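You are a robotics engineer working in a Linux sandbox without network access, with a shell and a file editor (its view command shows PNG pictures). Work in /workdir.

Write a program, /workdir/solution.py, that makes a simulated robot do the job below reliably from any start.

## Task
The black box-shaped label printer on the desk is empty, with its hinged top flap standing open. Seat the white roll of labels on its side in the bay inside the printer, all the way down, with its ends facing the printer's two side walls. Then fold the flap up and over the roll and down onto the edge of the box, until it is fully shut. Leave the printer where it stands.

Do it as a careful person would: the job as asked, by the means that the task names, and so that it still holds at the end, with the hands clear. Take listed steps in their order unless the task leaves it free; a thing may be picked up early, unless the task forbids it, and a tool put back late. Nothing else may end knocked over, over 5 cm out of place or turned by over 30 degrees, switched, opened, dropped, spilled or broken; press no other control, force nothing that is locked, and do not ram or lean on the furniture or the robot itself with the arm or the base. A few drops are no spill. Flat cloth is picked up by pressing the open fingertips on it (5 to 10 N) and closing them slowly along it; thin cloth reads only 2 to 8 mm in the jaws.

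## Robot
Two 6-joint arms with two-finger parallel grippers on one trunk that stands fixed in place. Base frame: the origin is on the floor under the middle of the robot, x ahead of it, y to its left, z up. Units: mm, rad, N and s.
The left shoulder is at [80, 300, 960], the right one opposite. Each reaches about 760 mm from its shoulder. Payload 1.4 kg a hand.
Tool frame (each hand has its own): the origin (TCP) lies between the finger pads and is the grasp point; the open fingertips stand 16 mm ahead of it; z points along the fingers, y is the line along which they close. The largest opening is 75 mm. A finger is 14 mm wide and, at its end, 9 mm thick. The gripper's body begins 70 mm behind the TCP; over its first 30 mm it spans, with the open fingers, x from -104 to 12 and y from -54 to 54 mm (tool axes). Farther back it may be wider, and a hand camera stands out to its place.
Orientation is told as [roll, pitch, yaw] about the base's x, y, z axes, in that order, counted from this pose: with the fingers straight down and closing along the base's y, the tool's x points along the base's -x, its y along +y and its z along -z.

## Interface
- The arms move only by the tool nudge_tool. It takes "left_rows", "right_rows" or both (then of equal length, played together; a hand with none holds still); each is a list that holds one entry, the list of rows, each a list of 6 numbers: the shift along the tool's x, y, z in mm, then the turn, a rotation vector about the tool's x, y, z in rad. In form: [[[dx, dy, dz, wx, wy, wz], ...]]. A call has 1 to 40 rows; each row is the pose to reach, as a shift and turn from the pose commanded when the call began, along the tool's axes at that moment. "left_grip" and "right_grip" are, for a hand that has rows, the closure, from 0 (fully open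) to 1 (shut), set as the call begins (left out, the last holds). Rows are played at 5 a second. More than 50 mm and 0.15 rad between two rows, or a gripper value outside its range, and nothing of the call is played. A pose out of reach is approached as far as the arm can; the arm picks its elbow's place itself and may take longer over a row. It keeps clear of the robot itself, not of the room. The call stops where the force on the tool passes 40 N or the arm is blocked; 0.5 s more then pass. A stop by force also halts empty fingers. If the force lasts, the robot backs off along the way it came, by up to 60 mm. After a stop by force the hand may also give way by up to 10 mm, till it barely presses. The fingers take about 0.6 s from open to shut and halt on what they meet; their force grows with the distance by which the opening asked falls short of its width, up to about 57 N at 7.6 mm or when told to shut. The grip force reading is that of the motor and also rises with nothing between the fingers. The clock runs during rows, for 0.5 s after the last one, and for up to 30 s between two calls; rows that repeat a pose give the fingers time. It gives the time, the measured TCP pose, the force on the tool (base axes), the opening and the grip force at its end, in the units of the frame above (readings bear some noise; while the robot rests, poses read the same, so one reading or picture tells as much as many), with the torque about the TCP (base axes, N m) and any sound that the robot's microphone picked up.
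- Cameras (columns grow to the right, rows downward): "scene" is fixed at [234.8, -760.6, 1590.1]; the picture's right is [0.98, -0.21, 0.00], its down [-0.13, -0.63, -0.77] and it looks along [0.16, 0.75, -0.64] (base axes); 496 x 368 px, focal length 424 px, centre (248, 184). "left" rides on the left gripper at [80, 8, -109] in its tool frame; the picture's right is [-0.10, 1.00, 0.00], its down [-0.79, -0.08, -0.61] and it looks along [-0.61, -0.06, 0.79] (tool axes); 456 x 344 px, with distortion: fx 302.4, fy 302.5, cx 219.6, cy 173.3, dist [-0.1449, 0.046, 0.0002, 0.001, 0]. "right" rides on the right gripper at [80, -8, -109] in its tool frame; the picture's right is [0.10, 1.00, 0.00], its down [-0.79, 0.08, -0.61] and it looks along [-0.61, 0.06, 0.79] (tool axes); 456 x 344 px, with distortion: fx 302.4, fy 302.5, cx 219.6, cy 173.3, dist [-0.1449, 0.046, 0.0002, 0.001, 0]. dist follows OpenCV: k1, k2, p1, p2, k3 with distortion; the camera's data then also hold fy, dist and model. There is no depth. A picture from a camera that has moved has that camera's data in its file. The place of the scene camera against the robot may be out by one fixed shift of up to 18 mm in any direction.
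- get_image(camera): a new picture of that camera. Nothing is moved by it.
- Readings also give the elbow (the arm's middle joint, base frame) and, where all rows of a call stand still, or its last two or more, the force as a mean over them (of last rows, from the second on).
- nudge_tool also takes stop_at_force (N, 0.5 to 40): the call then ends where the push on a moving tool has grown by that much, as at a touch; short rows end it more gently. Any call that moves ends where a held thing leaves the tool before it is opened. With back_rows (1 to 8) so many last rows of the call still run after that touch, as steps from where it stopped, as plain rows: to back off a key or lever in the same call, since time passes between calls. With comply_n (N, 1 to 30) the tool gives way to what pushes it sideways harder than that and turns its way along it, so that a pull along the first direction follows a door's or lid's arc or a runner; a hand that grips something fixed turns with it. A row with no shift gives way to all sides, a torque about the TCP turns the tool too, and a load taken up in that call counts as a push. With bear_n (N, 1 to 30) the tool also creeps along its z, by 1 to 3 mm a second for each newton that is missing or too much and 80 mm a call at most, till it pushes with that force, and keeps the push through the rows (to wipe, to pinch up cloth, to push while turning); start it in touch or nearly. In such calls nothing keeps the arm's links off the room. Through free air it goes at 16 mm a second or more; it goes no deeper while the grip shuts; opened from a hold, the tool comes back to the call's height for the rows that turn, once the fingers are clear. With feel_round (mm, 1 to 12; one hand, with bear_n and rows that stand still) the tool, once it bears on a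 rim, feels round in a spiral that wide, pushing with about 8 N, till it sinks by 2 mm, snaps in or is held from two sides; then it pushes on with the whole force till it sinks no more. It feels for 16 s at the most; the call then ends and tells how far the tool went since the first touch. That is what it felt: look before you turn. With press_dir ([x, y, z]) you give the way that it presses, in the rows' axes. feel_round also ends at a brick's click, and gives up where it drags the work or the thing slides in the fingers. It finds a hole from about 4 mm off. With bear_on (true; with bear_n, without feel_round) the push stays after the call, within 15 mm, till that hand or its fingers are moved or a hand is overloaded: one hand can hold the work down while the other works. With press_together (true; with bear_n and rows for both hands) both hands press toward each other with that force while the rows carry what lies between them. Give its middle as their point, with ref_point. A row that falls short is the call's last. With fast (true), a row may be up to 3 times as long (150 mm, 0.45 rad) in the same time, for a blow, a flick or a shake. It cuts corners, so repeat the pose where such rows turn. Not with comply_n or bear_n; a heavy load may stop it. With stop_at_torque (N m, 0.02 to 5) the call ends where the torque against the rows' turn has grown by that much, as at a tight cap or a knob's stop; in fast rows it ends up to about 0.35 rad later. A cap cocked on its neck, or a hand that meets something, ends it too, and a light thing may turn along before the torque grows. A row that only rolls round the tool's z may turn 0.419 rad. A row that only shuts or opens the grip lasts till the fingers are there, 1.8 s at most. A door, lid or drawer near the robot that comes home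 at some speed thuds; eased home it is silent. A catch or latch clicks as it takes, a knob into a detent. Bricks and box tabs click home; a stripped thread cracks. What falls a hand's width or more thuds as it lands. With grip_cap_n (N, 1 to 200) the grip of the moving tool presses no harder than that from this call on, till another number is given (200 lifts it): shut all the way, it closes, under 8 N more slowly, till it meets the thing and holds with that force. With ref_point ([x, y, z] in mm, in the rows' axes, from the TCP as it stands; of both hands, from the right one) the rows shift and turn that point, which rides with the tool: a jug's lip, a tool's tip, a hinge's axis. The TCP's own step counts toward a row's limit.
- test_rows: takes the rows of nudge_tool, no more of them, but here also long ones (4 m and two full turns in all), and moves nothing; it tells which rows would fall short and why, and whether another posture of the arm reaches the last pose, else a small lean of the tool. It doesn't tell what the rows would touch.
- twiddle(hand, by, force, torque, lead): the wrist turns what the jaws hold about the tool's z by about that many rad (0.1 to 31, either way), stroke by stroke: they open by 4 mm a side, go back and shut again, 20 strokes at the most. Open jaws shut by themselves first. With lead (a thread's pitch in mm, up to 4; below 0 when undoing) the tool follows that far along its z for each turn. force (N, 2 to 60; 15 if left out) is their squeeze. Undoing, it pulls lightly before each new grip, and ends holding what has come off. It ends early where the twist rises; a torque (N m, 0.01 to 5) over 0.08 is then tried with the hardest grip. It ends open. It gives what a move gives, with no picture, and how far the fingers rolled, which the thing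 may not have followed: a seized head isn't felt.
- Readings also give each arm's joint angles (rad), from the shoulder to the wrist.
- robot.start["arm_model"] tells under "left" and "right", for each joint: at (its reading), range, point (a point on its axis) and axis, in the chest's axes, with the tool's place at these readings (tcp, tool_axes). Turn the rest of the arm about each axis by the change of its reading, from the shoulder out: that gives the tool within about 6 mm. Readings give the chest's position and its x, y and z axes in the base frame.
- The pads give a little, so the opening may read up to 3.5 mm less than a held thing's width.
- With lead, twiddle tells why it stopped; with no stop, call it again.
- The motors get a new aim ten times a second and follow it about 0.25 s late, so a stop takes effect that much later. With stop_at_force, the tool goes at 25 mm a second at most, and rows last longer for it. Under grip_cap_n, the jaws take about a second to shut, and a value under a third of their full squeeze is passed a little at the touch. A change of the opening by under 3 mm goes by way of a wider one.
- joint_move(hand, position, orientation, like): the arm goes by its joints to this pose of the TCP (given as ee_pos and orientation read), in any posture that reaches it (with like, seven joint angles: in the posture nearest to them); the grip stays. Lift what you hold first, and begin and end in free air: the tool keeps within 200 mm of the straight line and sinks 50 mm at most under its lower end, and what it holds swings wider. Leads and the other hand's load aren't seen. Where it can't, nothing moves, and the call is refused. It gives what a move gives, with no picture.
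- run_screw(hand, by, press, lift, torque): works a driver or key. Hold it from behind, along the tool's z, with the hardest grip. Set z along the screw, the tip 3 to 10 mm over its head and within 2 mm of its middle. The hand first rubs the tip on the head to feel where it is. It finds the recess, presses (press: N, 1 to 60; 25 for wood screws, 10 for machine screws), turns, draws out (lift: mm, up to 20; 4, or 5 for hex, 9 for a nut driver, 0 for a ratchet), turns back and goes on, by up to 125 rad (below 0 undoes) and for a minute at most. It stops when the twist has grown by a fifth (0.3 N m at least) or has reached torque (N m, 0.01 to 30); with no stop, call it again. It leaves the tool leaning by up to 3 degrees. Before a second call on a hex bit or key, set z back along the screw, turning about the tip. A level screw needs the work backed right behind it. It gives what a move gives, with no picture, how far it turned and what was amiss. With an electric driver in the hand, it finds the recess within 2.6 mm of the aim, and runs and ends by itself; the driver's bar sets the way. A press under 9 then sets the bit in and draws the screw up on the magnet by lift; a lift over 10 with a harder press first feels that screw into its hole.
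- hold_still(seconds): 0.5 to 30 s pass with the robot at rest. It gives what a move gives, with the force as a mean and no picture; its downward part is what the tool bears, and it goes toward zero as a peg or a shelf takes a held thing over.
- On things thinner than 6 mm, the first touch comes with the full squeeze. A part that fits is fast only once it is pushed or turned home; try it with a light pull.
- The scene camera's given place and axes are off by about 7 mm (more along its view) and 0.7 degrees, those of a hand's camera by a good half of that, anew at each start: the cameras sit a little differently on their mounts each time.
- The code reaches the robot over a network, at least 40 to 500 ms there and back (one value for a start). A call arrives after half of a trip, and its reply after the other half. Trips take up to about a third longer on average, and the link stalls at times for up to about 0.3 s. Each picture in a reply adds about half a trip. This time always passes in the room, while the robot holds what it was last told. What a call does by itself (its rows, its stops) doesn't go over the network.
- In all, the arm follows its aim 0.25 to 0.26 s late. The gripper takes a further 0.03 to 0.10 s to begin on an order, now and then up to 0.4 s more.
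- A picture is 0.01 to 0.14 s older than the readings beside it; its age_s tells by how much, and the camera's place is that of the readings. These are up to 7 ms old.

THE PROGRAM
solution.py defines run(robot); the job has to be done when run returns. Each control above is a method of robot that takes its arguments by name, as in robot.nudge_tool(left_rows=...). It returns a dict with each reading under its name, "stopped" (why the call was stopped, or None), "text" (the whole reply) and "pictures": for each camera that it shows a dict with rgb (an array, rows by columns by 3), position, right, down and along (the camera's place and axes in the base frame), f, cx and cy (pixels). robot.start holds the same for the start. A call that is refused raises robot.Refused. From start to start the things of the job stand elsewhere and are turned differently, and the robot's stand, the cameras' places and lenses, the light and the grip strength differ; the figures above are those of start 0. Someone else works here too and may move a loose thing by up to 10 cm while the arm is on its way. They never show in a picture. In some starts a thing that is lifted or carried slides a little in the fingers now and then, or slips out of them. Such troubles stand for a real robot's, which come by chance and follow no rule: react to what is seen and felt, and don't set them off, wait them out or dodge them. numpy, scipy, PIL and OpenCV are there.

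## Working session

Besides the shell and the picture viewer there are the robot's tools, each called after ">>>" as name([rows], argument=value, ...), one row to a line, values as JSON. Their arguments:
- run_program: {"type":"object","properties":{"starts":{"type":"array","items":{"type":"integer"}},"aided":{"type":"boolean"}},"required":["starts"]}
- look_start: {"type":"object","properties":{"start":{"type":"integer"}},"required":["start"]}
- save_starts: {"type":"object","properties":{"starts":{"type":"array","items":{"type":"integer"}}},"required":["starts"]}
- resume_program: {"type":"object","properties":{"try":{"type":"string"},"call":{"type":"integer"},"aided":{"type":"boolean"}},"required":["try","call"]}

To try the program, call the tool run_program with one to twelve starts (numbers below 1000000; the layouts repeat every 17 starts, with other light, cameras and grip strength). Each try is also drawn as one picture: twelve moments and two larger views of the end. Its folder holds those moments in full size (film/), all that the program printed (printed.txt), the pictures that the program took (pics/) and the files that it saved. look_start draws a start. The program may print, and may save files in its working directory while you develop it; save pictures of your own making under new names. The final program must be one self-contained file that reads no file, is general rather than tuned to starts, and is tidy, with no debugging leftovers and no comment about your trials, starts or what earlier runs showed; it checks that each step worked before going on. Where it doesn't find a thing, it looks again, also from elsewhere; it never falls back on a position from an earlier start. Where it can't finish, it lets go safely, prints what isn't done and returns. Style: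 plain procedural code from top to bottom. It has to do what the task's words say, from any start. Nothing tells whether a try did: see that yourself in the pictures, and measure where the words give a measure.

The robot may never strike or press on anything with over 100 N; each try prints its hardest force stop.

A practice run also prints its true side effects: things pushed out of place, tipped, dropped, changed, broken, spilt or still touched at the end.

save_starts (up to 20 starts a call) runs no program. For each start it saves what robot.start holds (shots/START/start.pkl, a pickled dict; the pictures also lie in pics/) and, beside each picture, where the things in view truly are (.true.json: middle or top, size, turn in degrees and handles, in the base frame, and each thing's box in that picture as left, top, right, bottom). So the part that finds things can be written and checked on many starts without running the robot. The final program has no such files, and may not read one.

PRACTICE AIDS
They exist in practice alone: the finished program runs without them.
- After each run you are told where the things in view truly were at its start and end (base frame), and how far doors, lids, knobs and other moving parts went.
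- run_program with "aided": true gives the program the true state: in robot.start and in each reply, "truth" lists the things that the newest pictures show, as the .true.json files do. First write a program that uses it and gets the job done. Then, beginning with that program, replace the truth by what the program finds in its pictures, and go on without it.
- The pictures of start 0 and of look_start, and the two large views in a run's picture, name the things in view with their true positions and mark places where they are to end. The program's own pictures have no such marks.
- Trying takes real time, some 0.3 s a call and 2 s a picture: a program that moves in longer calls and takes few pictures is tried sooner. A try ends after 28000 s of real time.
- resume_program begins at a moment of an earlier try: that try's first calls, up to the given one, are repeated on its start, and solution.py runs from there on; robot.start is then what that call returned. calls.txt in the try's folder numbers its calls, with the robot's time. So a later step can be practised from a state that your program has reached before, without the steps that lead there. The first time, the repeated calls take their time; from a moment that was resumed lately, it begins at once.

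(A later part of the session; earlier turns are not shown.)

```bash
cd /workdir; grep -v play runs/006_start3/trace.txt | cut -c1-190; tail -42 runs/006_start3/trace.txt | grep play | cut -c1-200
```

```text
   4.0 #3 mount l share=0.87 x=[0.82 -0.58 0.49 -0.06 -0.26 0.20]
   8.5 #6 mount r share=0.96 x=[-0.00 0.38 -0.30 -0.49 0.49 0.38]
   8.5 #7 look - pic0 TRUE roll [546.0, -181.0, 785.0] -61.0 0 prn [508.0, 80.0, 787.0] -90.0 lid 100.0
  13.9 #9 look l pic1 TRUE roll [546.0, -181.0, 785.0] -61.0 0 prn [508.0, 80.0, 787.0] -90.0 lid 100.0
  13.9 #9 printer l fit=[sh 0.80 n 406 (539.9 79.4 750.2 yaw -1.7 up 1.8)]
  13.9 #9 calibrate - printer=[528.75 81.08 0.00] left=[-0.23 -0.18 0.00 -0.05 1.51 -0.83 1.73] right=[0.00 0.00 0.00 0.00 0.00 0.00 0.00]
  16.4 #11 look l pic2 TRUE roll [546.0, -181.0, 785.0] -61.0 0 prn [508.0, 80.0, 787.0] -90.0 lid 100.0
  16.4 #11 printer l fit=[sh 0.86 n 431 (529.5 84.5 754.2 yaw 0.4 up -0.1)]
  16.4 #11 calibrate - printer=[529.44 79.41 0.01] left=[-0.17 -0.21 0.00 0.51 0.84 -1.15 1.80] right=[0.00 0.00 0.00 0.00 0.00 0.00 0.00]
  23.9 #14 look r pic3 TRUE roll [546.0, -181.0, 785.0] -61.0 0 prn [508.0, 80.0, 787.0] -90.0 lid 100.0
  23.9 #14 printer r fit=[sh 0.78 n 382 (530.5 85.3 754.0 yaw 0.7 up -0.3)]
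  23.9 #14 calibrate - printer=[531.13 80.79 0.01] left=[-0.40 -0.05 0.00 0.30 0.85 -1.15 1.65] right=[0.22 0.19 0.00 0.44 -0.21 0.91 0.22]
  26.4 #16 look r pic4 TRUE roll [546.0, -181.0, 785.0] -61.0 0 prn [508.0, 80.0, 787.0] -90.0 lid 100.0
  26.4 #16 printer r fit=[sh 0.82 n 368 (534.2 77.8 749.9 yaw -0.5 up 0.2)]
  26.4 #16 calibrate - printer=[531.03 80.81 0.01] left=[-0.40 -0.07 -0.00 0.32 0.85 -1.15 1.66] right=[0.16 0.15 -0.00 0.53 -0.22 0.58 -0.16]
  30.6 #18 look - pic5 TRUE roll [546.0, -181.0, 785.0] -61.0 0 prn [508.0, 80.0, 787.0] -90.0 lid 100.0
  30.6 #18 roll - fit=[sh 0.88 n 134 wh 0.89 shown 1.00 (540.8 -176.6 781.2 yaw 118.6 up -0.1)]
  39.7 #22 look r pic6 TRUE roll [546.0, -181.0, 785.0] -61.0 0 prn [508.0, 80.0, 787.0] -90.0 lid 100.0
  39.7 #22 roll r fit=[sh 0.90 n 86 wh 0.91 shown 1.00 (545.4 -179.3 780.6 yaw 119.7 up -0.2)]
  45.5 #27 look r pic7 TRUE roll [546.0, -181.0, 785.0] -61.0 0 prn [508.0, 80.0, 787.0] -90.0 lid 100.0
  45.5 #27 roll r fit=[sh 0.88 n 131 wh 0.92 shown 1.00 (545.0 -180.3 781.5 yaw 119.3 up -0.3)]
  49.5 #30 look r pic8 TRUE roll [546.0, -181.0, 785.0] -61.0 0 prn [508.0, 80.0, 787.0] -90.0 lid 100.0
  49.5 #30 held r fit=[sh 0.85 n 96] held=(-4.6 -0.4 2.5 yaw -0.0 up -0.0)
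  53.8 #33 look r pic9 TRUE roll [542.0, -182.0, 797.0] -61.0 1 prn [508.0, 80.0, 787.0] -90.0 lid 100.0
  53.8 #33 held r fit=[sh 0.84 n 88] held=(-4.6 0.1 2.1 yaw 0.2 up -0.5)
  53.8 #33 handover r spot=(437.2 -99.8 785.0 yaw 30.4 up 0.0) flip=0 lean=0.00
  64.4 #36 look r pic10 TRUE roll [444.0, -101.0, 814.0] -150.0 1 prn [508.0, 80.0, 787.0] -90.0 lid 100.0
  64.4 #36 held r fit=[sh 0.82 n 88] held=(-4.6 0.1 2.2 yaw -0.2 up 0.0)
  78.0 #43 look - pic11 TRUE roll [437.0, -96.0, 785.0] -150.0 9 prn [508.0, 80.0, 787.0] -90.0 lid 100.0
  78.0 #43 roll - fit=[sh 0.83 n 133 wh 0.73 shown 1.00 (432.1 -92.6 782.0 yaw 30.0 up -0.1)]
  88.8 #47 look l pic12 TRUE roll [437.0, -96.0, 785.0] -150.0 9 prn [508.0, 80.0, 787.0] -90.0 lid 100.0
  88.8 #47 roll l fit=[sh 0.80 n 131 wh 0.97 shown 1.00 (434.1 -101.1 790.6 yaw 29.8 up 0.1)]
  91.0 #49 look l pic13 TRUE roll [437.0, -96.0, 785.0] -150.0 9 prn [508.0, 80.0, 787.0] -90.0 lid 100.0
  91.0 #49 roll l fit=[sh 0.79 n 131 wh 0.95 shown 1.00 (433.0 -102.1 791.4 yaw 29.8 up 0.3)]
  95.0 #52 look l pic14 TRUE roll [437.0, -96.0, 785.0] -150.0 9 prn [508.0, 80.0, 787.0] -90.0 lid 100.0
  95.0 #52 held l fit=[sh 0.75 n 98] held=(-7.4 1.9 3.4 yaw 0.3 up -1.2)
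  99.2 #55 look l pic15 TRUE roll [432.0, -91.0, 799.0] -150.0 8 prn [508.0, 80.0, 787.0] -90.0 lid 100.0
  99.2 #55 held l fit=[sh 0.79 n 92] held=(-7.6 0.1 3.7 yaw 0.5 up -0.7)
  99.2 #55 plan l flip=0 leans=[0.04 0.04 0.02 0.00]
 112.1 #60 look l pic16 TRUE roll [406.0, -109.0, 785.0] -150.0 16 prn [508.0, 80.0, 787.0] -90.0 lid 100.0
 112.1 #60 roll l fit=[sh 0.73 n 57 wh 0.98 shown 0.83 (407.2 -112.5 785.0 yaw 30.1 up 0.1)]
 118.0 #64 look l pic17 TRUE roll [404.0, -106.0, 785.0] -150.0 10 prn [508.0, 80.0, 787.0] -90.0 lid 100.0
 118.0 #64 roll l fit=[sh 0.72 n 118 wh 0.91 shown 0.91 (401.2 -112.8 788.1 yaw 30.8 up 0.2)]
 123.2 #69 look l pic18 TRUE roll [404.0, -105.0, 785.0] -150.0 9 prn [508.0, 80.0, 787.0] -90.0 lid 100.0
 123.2 #69 roll l fit=[sh 0.73 n 117 wh 0.91 shown 0.88 (402.0 -111.3 787.8 yaw 31.0 up 0.1)]
 128.6 #74 look l pic19 TRUE roll [404.0, -105.0, 785.0] -150.0 9 prn [508.0, 80.0, 787.0] -90.0 lid 100.0
 128.6 #74 roll l fit=[sh 0.74 n 118 wh 0.91 shown 0.90 (401.1 -112.5 788.0 yaw 30.8 up 0.2)]
 135.7 #78 look l pic20 TRUE roll [421.0, -134.0, 784.0] -150.0 63 prn [508.0, 80.0, 787.0] -90.0 lid 100.0
 135.7 #78 held l fit=[sh 0.18 n 63] held=(-6.7 0.2 1.7 yaw 1.1 up 16.0)
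 142.4 #82 look - pic21 TRUE roll [410.0, -115.0, 785.0] -150.0 27 prn [508.0, 80.0, 787.0] -90.0 lid 100.0
 142.4 #82 roll - fit=[sh 0.80 n 125 wh 0.73 shown 1.00 (404.5 -111.5 781.5 yaw 30.3 up 0.1)]
 154.5 #86 look l pic22 TRUE roll [410.0, -115.0, 785.0] -150.0 27 prn [508.0, 80.0, 787.0] -90.0 lid 100.0
 154.5 #86 roll l fit=[sh 0.76 n 131 wh 0.96 shown 1.00 (406.2 -120.1 791.1 yaw 30.6 up 0.0)]
 160.2 #91 look l pic23 TRUE roll [410.0, -115.0, 785.0] -150.0 27 prn [508.0, 80.0, 787.0] -90.0 lid 100.0
 160.2 #91 roll l fit=[sh 0.79 n 131 wh 0.94 shown 1.00 (406.3 -120.1 791.6 yaw 30.7 up 0.1)]
 165.5 #95 look l pic24 TRUE roll [409.0, -114.0, 785.0] -150.0 27 prn [508.0, 80.0, 787.0] -90.0 lid 100.0
 165.5 #95 held l fit=[sh 0.69 n 96] held=(-6.2 0.7 1.8 yaw -0.3 up -0.6)
 169.8 #98 look l pic25 TRUE roll [408.0, -113.0, 810.0] -150.0 28 prn [508.0, 80.0, 787.0] -90.0 lid 100.0
 169.8 #98 held l fit=[sh 0.77 n 90] held=(-6.6 0.1 1.9 yaw -0.3 up -0.6)
 169.8 #98 plan l flip=0 leans=[0.04 0.04 0.02 0.00]
 189.4 #104 look l pic26 TRUE roll [539.0, 85.0, 876.0] 90.0 33 prn [508.0, 80.0, 787.0] -90.0 lid 100.0
 189.4 #104 held l fit=[sh 0.78 n 89] held=(-6.1 0.1 1.2 yaw -0.6 up -0.8)
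 189.4 #104 bay l fit=[sh 0.69 n 181 (532.5 76.9 750.6 yaw 0.7 up -0.5)] rel=(3.1 6.4 126.4 yaw -89.8 up -1.1)
 194.7 #109 look l pic27 TRUE roll [535.0, 82.0, 874.0] 90.0 32 prn [508.0, 80.0, 787.0] -90.0 lid 100.0
 194.7 #109 held l fit=[sh 0.75 n 89] held=(-6.1 0.1 1.2 yaw -0.7 up -0.8)
 194.7 #109 bay l fit=[sh 0.48 n 202 (531.3 80.5 750.4 yaw 1.1 up -0.3)] rel=(-0.3 -3.2 124.5 yaw -90.4 up -0.3)
 200.1 #114 look l pic28 TRUE roll [536.0, 85.0, 854.0] 90.0 32 prn [508.0, 80.0, 787.0] -90.0 lid 100.0
 200.1 #114 held l fit=[sh 0.75 n 89] held=(-6.1 0.1 1.2 yaw -0.6 up -0.8)
 200.1 #114 bay l fit=[sh 0.42 n 172 (531.4 80.2 751.2 yaw 0.9 up -0.3)] rel=(-0.2 -0.0 104.3 yaw -89.9 up 0.1)
 202.2 #116 look l pic29 TRUE roll [534.0, 85.0, 847.0] 90.0 32 prn [508.0, 80.0, 787.0] -90.0 lid 100.0
 202.2 #116 held l fit=[sh 0.76 n 89] held=(-6.1 0.1 1.1 yaw -0.6 up -0.8)
 202.2 #116 bay l fit=[sh 0.41 n 164 (531.8 81.1 750.2 yaw 0.9 up -0.4)] rel=(-1.4 0.2 97.0 yaw -89.8 up 0.2)
 204.5 #118 look l pic30 TRUE roll [543.0, 82.0, 841.0] 90.0 33 prn [509.0, 80.0, 789.0] -90.0 lid 100.0
 204.5 #118 held l fit=[sh 0.72 n 89] held=(-6.1 0.0 1.2 yaw -0.6 up -0.8)
 204.5 #118 bay l fit=[sh 0.43 n 141 (532.3 81.1 749.2 yaw 0.7 up -0.2)] rel=(6.8 -2.9 91.5 yaw -90.0 up 0.9)
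 207.1 #120 look l pic31 TRUE roll [529.0, 84.0, 807.0] 90.0 30 prn [508.0, 80.0, 787.0] -90.0 lid 100.0
 207.1 #120 held l fit=[sh 0.62 n 89] held=(-6.1 0.1 0.9 yaw -0.5 up -0.7)
 207.1 #120 bay l fit=[sh 0.49 n 112 (531.9 81.3 748.2 yaw 0.5 up 0.3)] rel=(-5.7 -1.0 59.5 yaw -89.9 up -0.5)
 208.9 #122 look l pic32 TRUE roll [534.0, 82.0, 805.0] 90.0 30 prn [509.0, 80.0, 789.0] -90.0 lid 100.0
 208.9 #122 held l fit=[sh 0.65 n 41] held=(-1.4 0.2 -7.4 yaw -0.3 up 15.0)
 208.9 #122 bay l fit=[sh 0.60 n 113 (532.3 77.4 748.8 yaw 0.5 up -0.3)] rel=(-1.5 -2.6 64.2 yaw -90.1 up -15.4)
 216.4 #126 look l pic33 TRUE roll [539.0, 91.0, 793.0] 85.0 42 prn [517.0, 89.0, 787.0] -95.0 lid 100.0
 175.1 #99 play l (376.3 -51.2 870.5 yaw 82.2 up -1.6) F [3.0, -3.6, -3.3] w 68.7 lag [-9, -60, 28, -39, -9, 4]  stops so far: 1
 179.5 #100 play l (388.6 -4.7 892.0 yaw 148.2 up -3.3) F [5.8, -5.4, -1.3] w 68.7 lag [-13, -46, 22, -28, -24, 2]  stops so far: 1
 183.9 #101 play l (428.9 27.0 911.0 yaw -145.7 up -3.2) F [8.4, -5.9, -1.1] w 68.7 lag [-7, -44, 25, -41, -37, 5]  stops so far: 1
 188.3 #102 play l (531.0 77.3 885.4 yaw -89.7 up -2.2) F [-12.2, 3.8, -4.6] w 68.7 lag [-1, -31, 42, -53, -40, 3]  stops so far: 1
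 189.4 #103 play l (536.6 76.8 877.9 yaw -89.7 up -2.2) F [-7.8, 2.4, -3.0] w 68.7 lag [-6, -26, 37, -51, -40, -2]  stops so far: 1
 191.1 #105 play l (535.3 70.3 883.3 yaw -89.8 up -1.1) F [-5.9, 3.3, -3.5] w 68.7 lag [-1, -57, 104, -89, -49, 6]  stops so far: 1
 192.3 #106 play l (531.9 71.0 883.6 yaw -89.8 up -1.2) F [4.4, -1.1, -3.5] w 68.7 lag [-3, -81, 81, -84, -49, 6]  stops so far: 1
 193.5 #107 play l (530.5 71.6 888.2 yaw -89.7 up -1.0) F [-10.5, 4.3, -3.7] w 68.7 lag [-6, -30, 28, -56, -49, 4]  stops so far: 1
 194.7 #108 play l (531.8 71.3 876.0 yaw -90.0 up -1.1) F [4.9, -1.2, -1.4] w 68.7 lag [-5, 11, -43, -12, -48, -1]  stops so far: 1
 196.5 #110 play l (531.0 73.6 857.8 yaw -89.8 up -1.0) F [-6.5, 1.4, -3.5] w 68.7 lag [-9, -27, 2, -46, -47, 0]  stops so far: 1
 197.7 #111 play l (532.8 73.9 856.6 yaw -89.7 up -0.8) F [4.4, -1.4, -2.8] w 68.7 lag [-11, -32, 12, -47, -48, 1]  stops so far: 1
 198.9 #112 play l (533.4 75.8 856.0 yaw -89.3 up -0.7) F [8.0, -4.4, -1.6] w 68.7 lag [-7, -38, 16, -47, -48, 0]  stops so far: 1
 200.1 #113 play l (531.9 74.1 856.6 yaw -89.6 up -0.7) F [4.9, -3.0, -3.2] w 68.7 lag [-5, -42, 19, -47, -47, 1]  stops so far: 1
 202.2 #115 play l (531.1 74.9 848.3 yaw -89.5 up -0.7) F [-2.7, 0.7, -0.7] w 68.7 lag [-3, -5, 14, -53, -47, 0]  stops so far: 1
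 204.5 #117 play l (539.4 72.1 841.8 yaw -89.8 up -0.0) F [0.6, -0.9, 2.2] w 68.7 lag [-2, 15, 27, -45, -47, 4]  the left forearm leant on something, up to 5 N stops so far: 1
 207.1 #119 play l (526.0 74.1 808.4 yaw -89.9 up -1.2) F [-5.2, 3.0, -1.5] w 68.7 lag [-6, 17, -7, -30, -46, 3]  the left forearm leant on something, up to 5 N stops so far: 1
 208.9 #121 play l (531.3 73.1 805.6 yaw -89.8 up -0.8) F [-12.6, 3.4, -1.4] w 68.7 lag [-13, 10, -7, -39, -47, 4]  the left forearm leant on something, up to 4 N stops so far: 1
 212.1 #123 play l (528.7 74.0 805.3 yaw -90.1 up -1.6) F [5.03, -2.44, 0.57] w 75.2 lag [-17, 12, -11, -48, -58, 4]  the left forearm leant on something, up to 4 N stops so far: 1
 213.9 #124 play l (523.6 76.3 829.8 yaw -89.5 up -1.8) F [-7.5, 1.6, -4.3] w 75.2 lag [-11, -30, 5, -73, -48, 0]  the left forearm leant on something, up to 7 N stops so far: 1
 216.4 #125 play l (554.5 62.3 885.1 yaw -90.2 up 1.1) F [1.2, 0.5, -1.8] w 75.2 lag [-6, -36, 65, -63, -33, 4]  the left forearm leant on something, up to 6 N stops so far: 1
```

View /workdir/runs/006_start3/film.png

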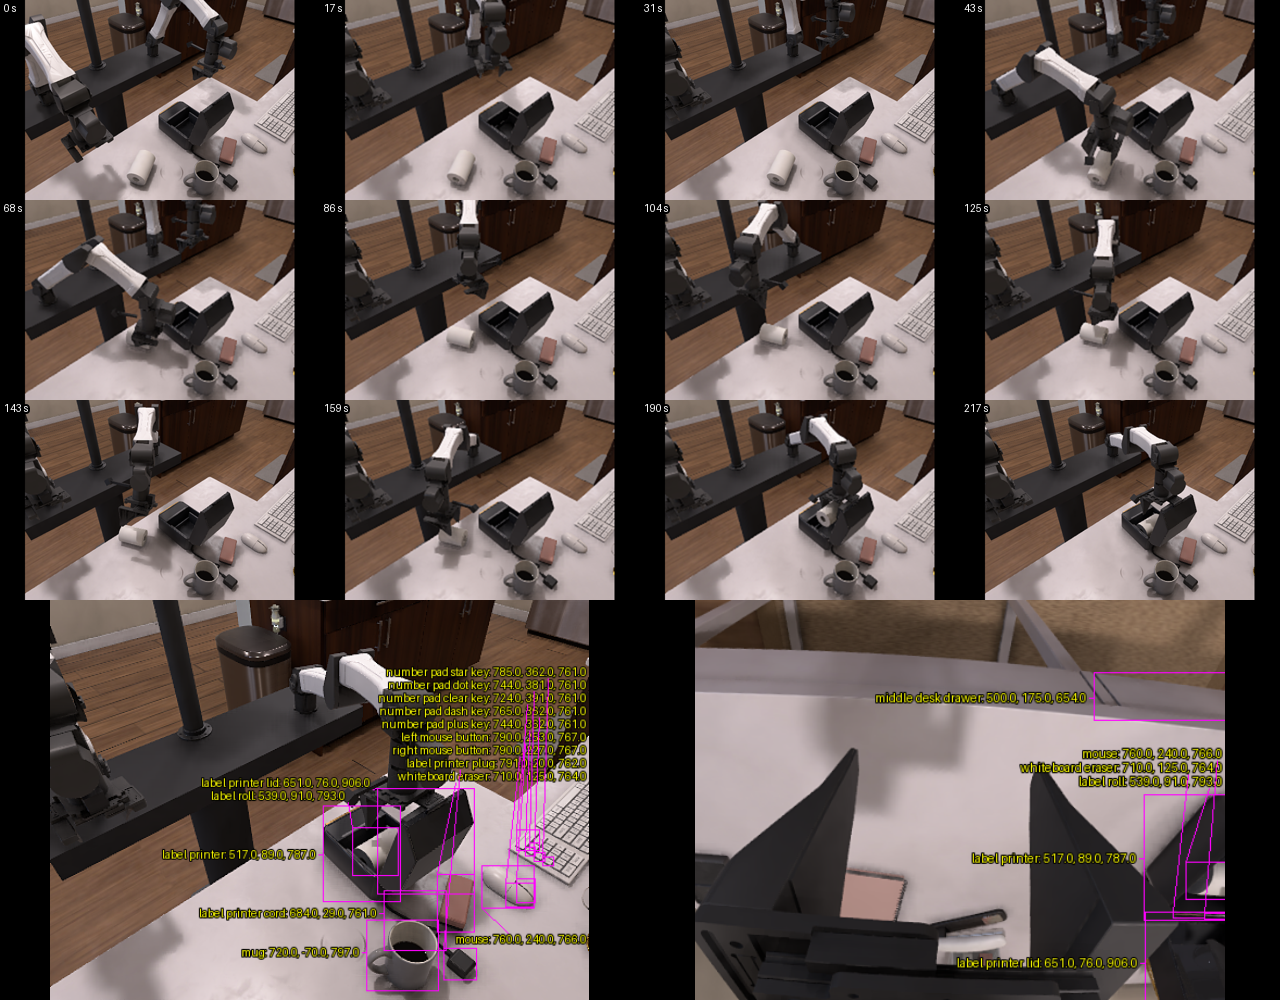

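```bash
cd /workdir; ls; ls dev runs; wc -l dev/p*.py
```

```text
__pycache__
dev
pics
runs
shots
solution.py
start0
dev:
arm0.py
ba.py
base0.py
build.sh
cam.py
fit_fingers.py
fit_printer.py
kin.py
p0_const.py
p1_geom.py
p2_kin.py
p3_cam.py
p4_models.py
p5_look.py
p6_roll.py
p9_run.py
printer_fit.pkl
sheet.py
test_find.py
trace.py
zoom.py

runs:
002_start1
003_start0
004_start0
005_start10
005_start2
005_start3
005_start4
005_start5
005_start6
006_start3
   28 dev/p0_const.py
   50 dev/p1_geom.py
  213 dev/p2_kin.py
  129 dev/p3_cam.py
  191 dev/p4_models.py
  153 dev/p5_look.py
  189 dev/p6_roll.py
   34 dev/p9_run.py
  987 total
```

```bash
cd /workdir/dev; cat p1_geom.py p0_const.py p2_kin.py
```

```text
from types import SimpleNamespace

import cv2
import numpy as np
from scipy.optimize import least_squares
from scipy.spatial.transform import Rotation

X, Y, Z = np.eye(3)


# ---------------------------------------------------------------- poses (4 x 4 matrices)

def frame(position=(0, 0, 0), turn=(0, 0, 0)):
    pose = np.eye(4)
    pose[:3, :3] = cv2.Rodrigues(np.array(turn, float))[0]
    pose[:3, 3] = position
    return pose


def inv(pose):
    return np.linalg.inv(pose)


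def apply(pose, points):
    return np.asarray(points, float) @ pose[:3, :3].T + pose[:3, 3]


def turn_of(pose):
    return Rotation.from_matrix(pose[:3, :3]).as_rotvec()


def yaw_of(pose):
    return np.arctan2(pose[1, 0], pose[0, 0])


def unit(vectors):
    return vectors / (np.linalg.norm(vectors, axis=-1, keepdims=True) + 1e-12)


def wrap(angle, period=2 * np.pi):
    return (angle + period / 2) % period - period / 2


DOWNWARD = frame(turn=np.pi * Y)


def read_pose(reply, hand):
    turn = Rotation.from_euler("xyz", reply[hand + "_orientation"]).as_rotvec()
    return frame(reply[hand + "_ee_pos"], turn) @ DOWNWARD

DESK = 750.0
LEVER = 200.0                       # mm that count as much as one radian

# The roll's frame: origin in its middle, x along its axis.
ROLL_RADIUS, ROLL_HALF, CORE_RADIUS = 35.0, 50.0, 12.5

# The printer's frame: origin on the desk under the bay's middle, x toward the hinge, z up.
BOX_FRONT, BOX_BACK, BOX_HALF, BOX_TOP, BOX_CORNER = -113.5, 65.0, 74.3, 74.6, 17.0
GUIDE_TOP, SEAT = 61.5, 43.0        # top of the bay's end guides; height of a seated roll's axis
HINGE, LID_OPEN = np.array([63.0, 0.0, 76.0]), np.radians(100)
LID_HALF = 73.5
LID_PROFILE = [(-2.6, 0), (-2.6, 22), (-29, 50), (-135, 50), (-179.5, 10), (-179.5, 0)]

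# One finger's outline as the hand camera sees it, in tool axes, y counted from its pad.
FINGER = np.array([[-39.6, 0.3, -32.6], [-15.9, 0, 3.2], [-4.3, 0, 14.9], [5, 0.2, 16],
                   [6.9, 2.2, 15], [7.4, 6.9, -13.1], [8.6, 21.1, -50.3]])

# Balls (x, y, z, radius) in tool axes that cover the open hand, its camera and the wrist.
HAND_BALLS = np.array(
    [[x, side * y, z, radius] for side in (-1, 1) for x, y, z, radius in
     [(0, 42, 10, 6), (-4, 43, -8, 8), (-2, 47, -30, 9), (-24, 43, -20, 8), (-2, 51, -52, 11), (-45, 44, -42, 10),
      (-4, 46, -80, 17), (-45, 44, -80, 18), (-88, 40, -82, 18)]]
    + [[-4, 0, -84, 17], [-88, 0, -84, 17], [-44, 0, -115, 40], [-44, 0, -167, 48], [35, 0, -122, 14], [84, 0, -113, 22]])

STICTION = np.array([0.002, 0.011, 0, 0.006, 0.004, 0.004, 0.004])    # rad that each joint trails its aim by
OFFSET_SPREAD = np.array([0.015, 0.025, 0.001, 0.03, 0.04, 0.04, 0.07])    # rad that a joint's reading may be off by
GRIP = frame([-5, 0, 4])            # the roll in the tool's frame when it is well held


# ---------------------------------------------------------------- arm model

def make_arm(start, hand):
    model = start["arm_model"][hand]
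    chest = frame(start["chest position"], Rotation.from_matrix(np.array(start["chest axes"]).T).as_rotvec())
    tool = frame(model["tcp"], Rotation.from_matrix(np.array(model["tool_axes"]).T).as_rotvec())
    low, high = np.array(model["range"]).T
    joints = np.array(start[hand + "_joint angles"])
    return SimpleNamespace(
        name=hand, side=1 if hand == "left" else -1, chest=chest, tool=tool, low=low, high=high,
        points=np.array(model["point"]), axes=unit(np.array(model["axis"])), at=np.array(model["at"]),
        offsets=np.zeros(7), sightings=[], aim=joints, way=np.zeros(7), held=None, mount_share=0,
        mount=inv(read_pose(start, hand)) @ make_view(start["pictures"][hand]).pose)


def forward(arm, joints):
    """Tool poses for a batch of true joint angles, and a point on and the direction of each joint's axis."""
    joints = np.reshape(joints, (-1, 7))
    pose = np.tile(arm.chest, (len(joints), 1, 1))
    points, axes = [], []
    for i, (point, axis) in enumerate(zip(arm.points, arm.axes)):
        points.append(pose[:, :3, :3] @ point + pose[:, :3, 3])
        axes.append(pose[:, :3, :3] @ axis)
        step = np.tile(np.eye(4), (len(joints), 1, 1))
        step[:, :3, :3] = Rotation.from_rotvec(np.outer(joints[:, i] - arm.at[i], axis)).as_matrix()
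        step[:, :3, 3] = point - step[:, :3, :3] @ point
        pose = pose @ step
    return pose @ arm.tool, np.stack(points, 1), np.stack(axes, 1)


def pose_errors(goals, poses):
    turns = Rotation.from_matrix(goals[:, :3, :3] @ poses[:, :3, :3].transpose(0, 2, 1)).as_rotvec()
    return np.concatenate([goals[:, :3, 3] - poses[:, :3, 3], LEVER * turns], 1)


def solve_joints(arm, goals):
    """Joint readings for a batch of true poses, and the least room to a joint's end (< 0: out of reach)."""
    goals = np.reshape(goals, (-1, 4, 4))
    joints = np.tile(arm.at, (len(goals), 1))
    for _ in range(30):
        poses, points, axes = forward(arm, joints + arm.offsets)
        error = pose_errors(goals, poses)
        effects = np.concatenate([np.cross(axes, poses[:, None, :3, 3] - points), LEVER * axes], 2)
        damped = effects.transpose(0, 2, 1) @ effects + 20 * np.eye(6)
        step = (effects @ np.linalg.solve(damped, error[..., None]))[..., 0]
        step /= np.maximum(1, np.abs(step).max(1, keepdims=True) / 0.35)
        joints = np.clip(joints + step, arm.low, arm.high)
    room = np.minimum(joints - arm.low, arm.high - joints)[:, arm.high > arm.low].min(1)
    miss = np.linalg.norm(error, axis=1)
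    return joints, np.where(miss < 0.5, room, -miss / LEVER)


def joints_now(job, arm):
    return np.array(job.reply[arm.name + "_joint angles"])


def tool_pose(job, arm):
    """Where the tool truly is: its reading, corrected by the joints' offsets."""
    read, true = forward(arm, joints_now(job, arm) + [0 * arm.offsets, arm.offsets])[0]
    return true @ inv(read) @ read_pose(job.reply, arm.name)


def arm_balls(arm, joints):
    """Centres and radii of balls that cover the hand, what it holds and the arm, for a batch of readings."""
    poses, points, _ = forward(arm, joints + arm.offsets)
    balls = HAND_BALLS
    if arm.held is not None:
        rims = np.vstack([circle(x, ROLL_RADIUS - 10, 8) for x in (-40, -15, 15, 40)])
        balls = np.vstack([balls, np.column_stack([apply(arm.held, rims), np.full(len(rims), 10)])])
    hand = balls[:, :3] @ poses[:, :3, :3].transpose(0, 2, 1) + poses[:, None, :3, 3]
    links = np.stack([points[:, a] + part * (points[:, b] - points[:, a])
                      for a, b, count in ((1, 3, 5), (3, 4, 5), (4, 5, 2))
                      for part in np.linspace(0, 1, count + 1)[1:]], 1)
    return np.concatenate([hand, links], 1), np.concatenate([balls[:, 3], np.full(links.shape[1], 45)])


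def box_distance(points, low, high):
    outside = np.maximum(np.subtract(low, points), np.subtract(points, high))
    return np.linalg.norm(np.maximum(outside, 0), axis=-1) + np.minimum(outside.max(-1), 0)


def lid_distance(points, angle):
    local = apply(inv(lid_frame(angle)), points)
    slope = (local[..., ::2] - LID_PROFILE[3]) @ unit(np.array([-40.0, 44.5]))
    return np.maximum(box_distance(local, [-186, -LID_HALF, 0], [0, LID_HALF, 50]), slope)


def clearance(job, arm, joints, ignore=()):
    """The least distance to the desk, the printer, the roll and the other arm, for a batch of readings."""
    centres, radii = arm_balls(arm, np.reshape(joints, (-1, 7)))
    other = job.arms[arm.side > 0]
    others, other_radii = arm_balls(other, joints_now(job, other)[None])
    gaps = {"desk": centres[..., 2] - DESK,
            "arm": (np.linalg.norm(centres[:, :, None] - others[0], axis=-1) - other_radii).min(-1) - 15}
    if job.printer is not None:
        local = apply(inv(job.printer), centres)
        gaps["box"] = box_distance(local, [BOX_FRONT - 5, -BOX_HALF, -50], [BOX_BACK, BOX_HALF, BOX_TOP + 3])
        gaps["lid"] = lid_distance(local, job.lid)
    if job.roll is not None and arm.held is None:
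        gaps["roll"] = box_distance(apply(inv(job.roll), centres), [-35, -15, -15], [35, 15, 15]) - 20
    return np.min([(gap - radii).min(1) for name, gap in gaps.items() if name not in ignore], 0)


def choose(job, arm, options, costs, margin, ignore=()):
    """Index of the cheapest option (a list of poses) that is in reach and clear, or None."""
    options = np.array(options)
    joints, room = solve_joints(arm, options)
    room = room.reshape(len(options), -1).min(1)
    costs = np.array(costs) + 2 * np.maximum(0.2 - room, 0)
    best, best_cost = None, np.inf
    for index in np.argsort(costs):
        if room[index] > 0.06 and costs[index] < best_cost:
            gap = clearance(job, arm, joints.reshape(len(options), -1, 7)[index], ignore).min()
            cost = costs[index] + 0.02 * max(margin + 12 - gap, 0)
            if gap > margin and cost < best_cost:
                best, best_cost = index, cost
    return best


# ---------------------------------------------------------------- moving

def play(job, arm, path, grip=None, **options):
    """Aim the joints along a path, one row for each entry. False if the robot stopped on the way."""
    if grip is not None:
        options[arm.name + "_grip"] = grip
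    for first in range(0, len(path), 18):
        part = path[first:first + 18]
        poses = forward(arm, np.vstack([arm.aim, part]))[0]
        rows = [np.append(step[:3, 3], turn_of(step)).tolist() for step in inv(poses[0]) @ poses[1:]]
        job.reply = job.robot.nudge_tool(**{arm.name + "_rows": [rows]}, **options)
        arm.aim = part[-1]
        trace(job, "play", arm)
        if job.reply["stopped"] or "short by" in job.reply["text"]:
            arm.aim, arm.way = joints_now(job, arm), np.zeros(7)
            return False
    return True


def follow(job, arm, corners, speed=35.0, **options):
    """Go from where the arm is through these joint readings, at speed mm a row, allowing for friction."""
    now = joints_now(job, arm)
    corners = np.vstack([now, corners])
    dense = np.vstack([np.linspace(a, b, 6)[1:] for a, b in zip(corners, corners[1:])])
    dense = np.vstack([now, dense])
    poses = forward(arm, dense)[0]
    steps = pose_errors(poses[1:], poses[:-1])
    steps = np.maximum(np.linalg.norm(steps[:, :3], axis=1), 1.7 * np.linalg.norm(steps[:, 3:], axis=1))
    length = np.append(0, np.cumsum(steps + 1e-6))
    count = int(np.ceil(length[-1] / speed))
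    pace = np.cumsum([0.5, *np.ones(count - 1), 0.5] if count > 1 else [1.0])
    path = np.array([np.interp(pace / pace[-1] * length[-1], length, angles) for angles in dense.T]).T
    lead, last, rows = np.clip(arm.aim - now, -0.06, 0.06), now, []
    for joints in path:
        way = np.where(np.abs(joints - last) > 0.0012, np.sign(joints - last), arm.way)
        lead, arm.way, last = lead + (way - arm.way) * STICTION, way, joints
        rows.append(np.clip(joints + lead, arm.low + 0.015, arm.high - 0.015) * (arm.high > arm.low))
    return play(job, arm, np.array(rows + rows[-1:]), **options)


def line_to(job, arm, goal):
    """Joint readings along the straight way to the goal, or None if part of it is out of reach."""
    start = tool_pose(job, arm)
    shift, turn = goal[:3, 3] - start[:3, 3], turn_of(goal @ inv(start))
    count = int(max(np.linalg.norm(shift) / 15, np.linalg.norm(turn) / 0.08)) + 1
    poses = [frame(start[:3, 3] + part * shift, part * turn) @ frame(turn=turn_of(start))
             for part in np.linspace(0, 1, count + 1)[1:]]
    joints, room = solve_joints(arm, poses)
    return joints if room.min() > 0 else None


def move(job, arm, goal, speed=20.0, **options):
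    """A short straight move; by the joints where the straight way is out of reach."""
    path = line_to(job, arm, goal)
    return follow(job, arm, solve_joints(arm, goal)[0] if path is None else path, speed, **options)


def settle(job, arm, goal, within=0.8):
    """Move to the goal and correct for what the joints fall short by."""
    for _ in range(4):
        error = pose_errors(goal[None], tool_pose(job, arm)[None])[0]
        if np.linalg.norm(error * [1, 1, 0.6, 0.4, 0.4, 0.4]) < within:
            break
        if not move(job, arm, goal):
            return False
    return True


def rest_pose(arm):
    return frame([260, arm.side * 340, 965], -0.1 * Y) @ DOWNWARD


def travel(job, arm, goal, speed=35.0, margin=22.0, ignore=()):
    """Go to the goal on a way that keeps clear of everything known. False if there is none."""
    now, start = joints_now(job, arm), tool_pose(job, arm)
    (end,), room = solve_joints(arm, goal)
    if room[0] <= 0:
        return False
    ways = [line_to(job, arm, goal), np.linspace(now, end, 25)]
    for up, back in ((30, 0), (50, 50), (90, 100), (140, 170)):
        vias = solve_joints(arm, [frame([-back, 0, up]) @ pose for pose in (start, goal)])[0]
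        ways.append(np.vstack([np.linspace(now, vias[0], 8), np.linspace(*vias, 20), np.linspace(vias[1], end, 8)]))
    needed = min(margin, clearance(job, arm, [now, end], ignore).min() - 3)
    for way in ways:
        if way is not None and clearance(job, arm, way, ignore).min() > needed:
            return follow(job, arm, way, speed)
    return False


def set_grip(job, arm, closure):
    play(job, arm, np.tile(arm.aim, (5, 1)), closure)
    return job.reply[arm.name + "_grip_width"]
```

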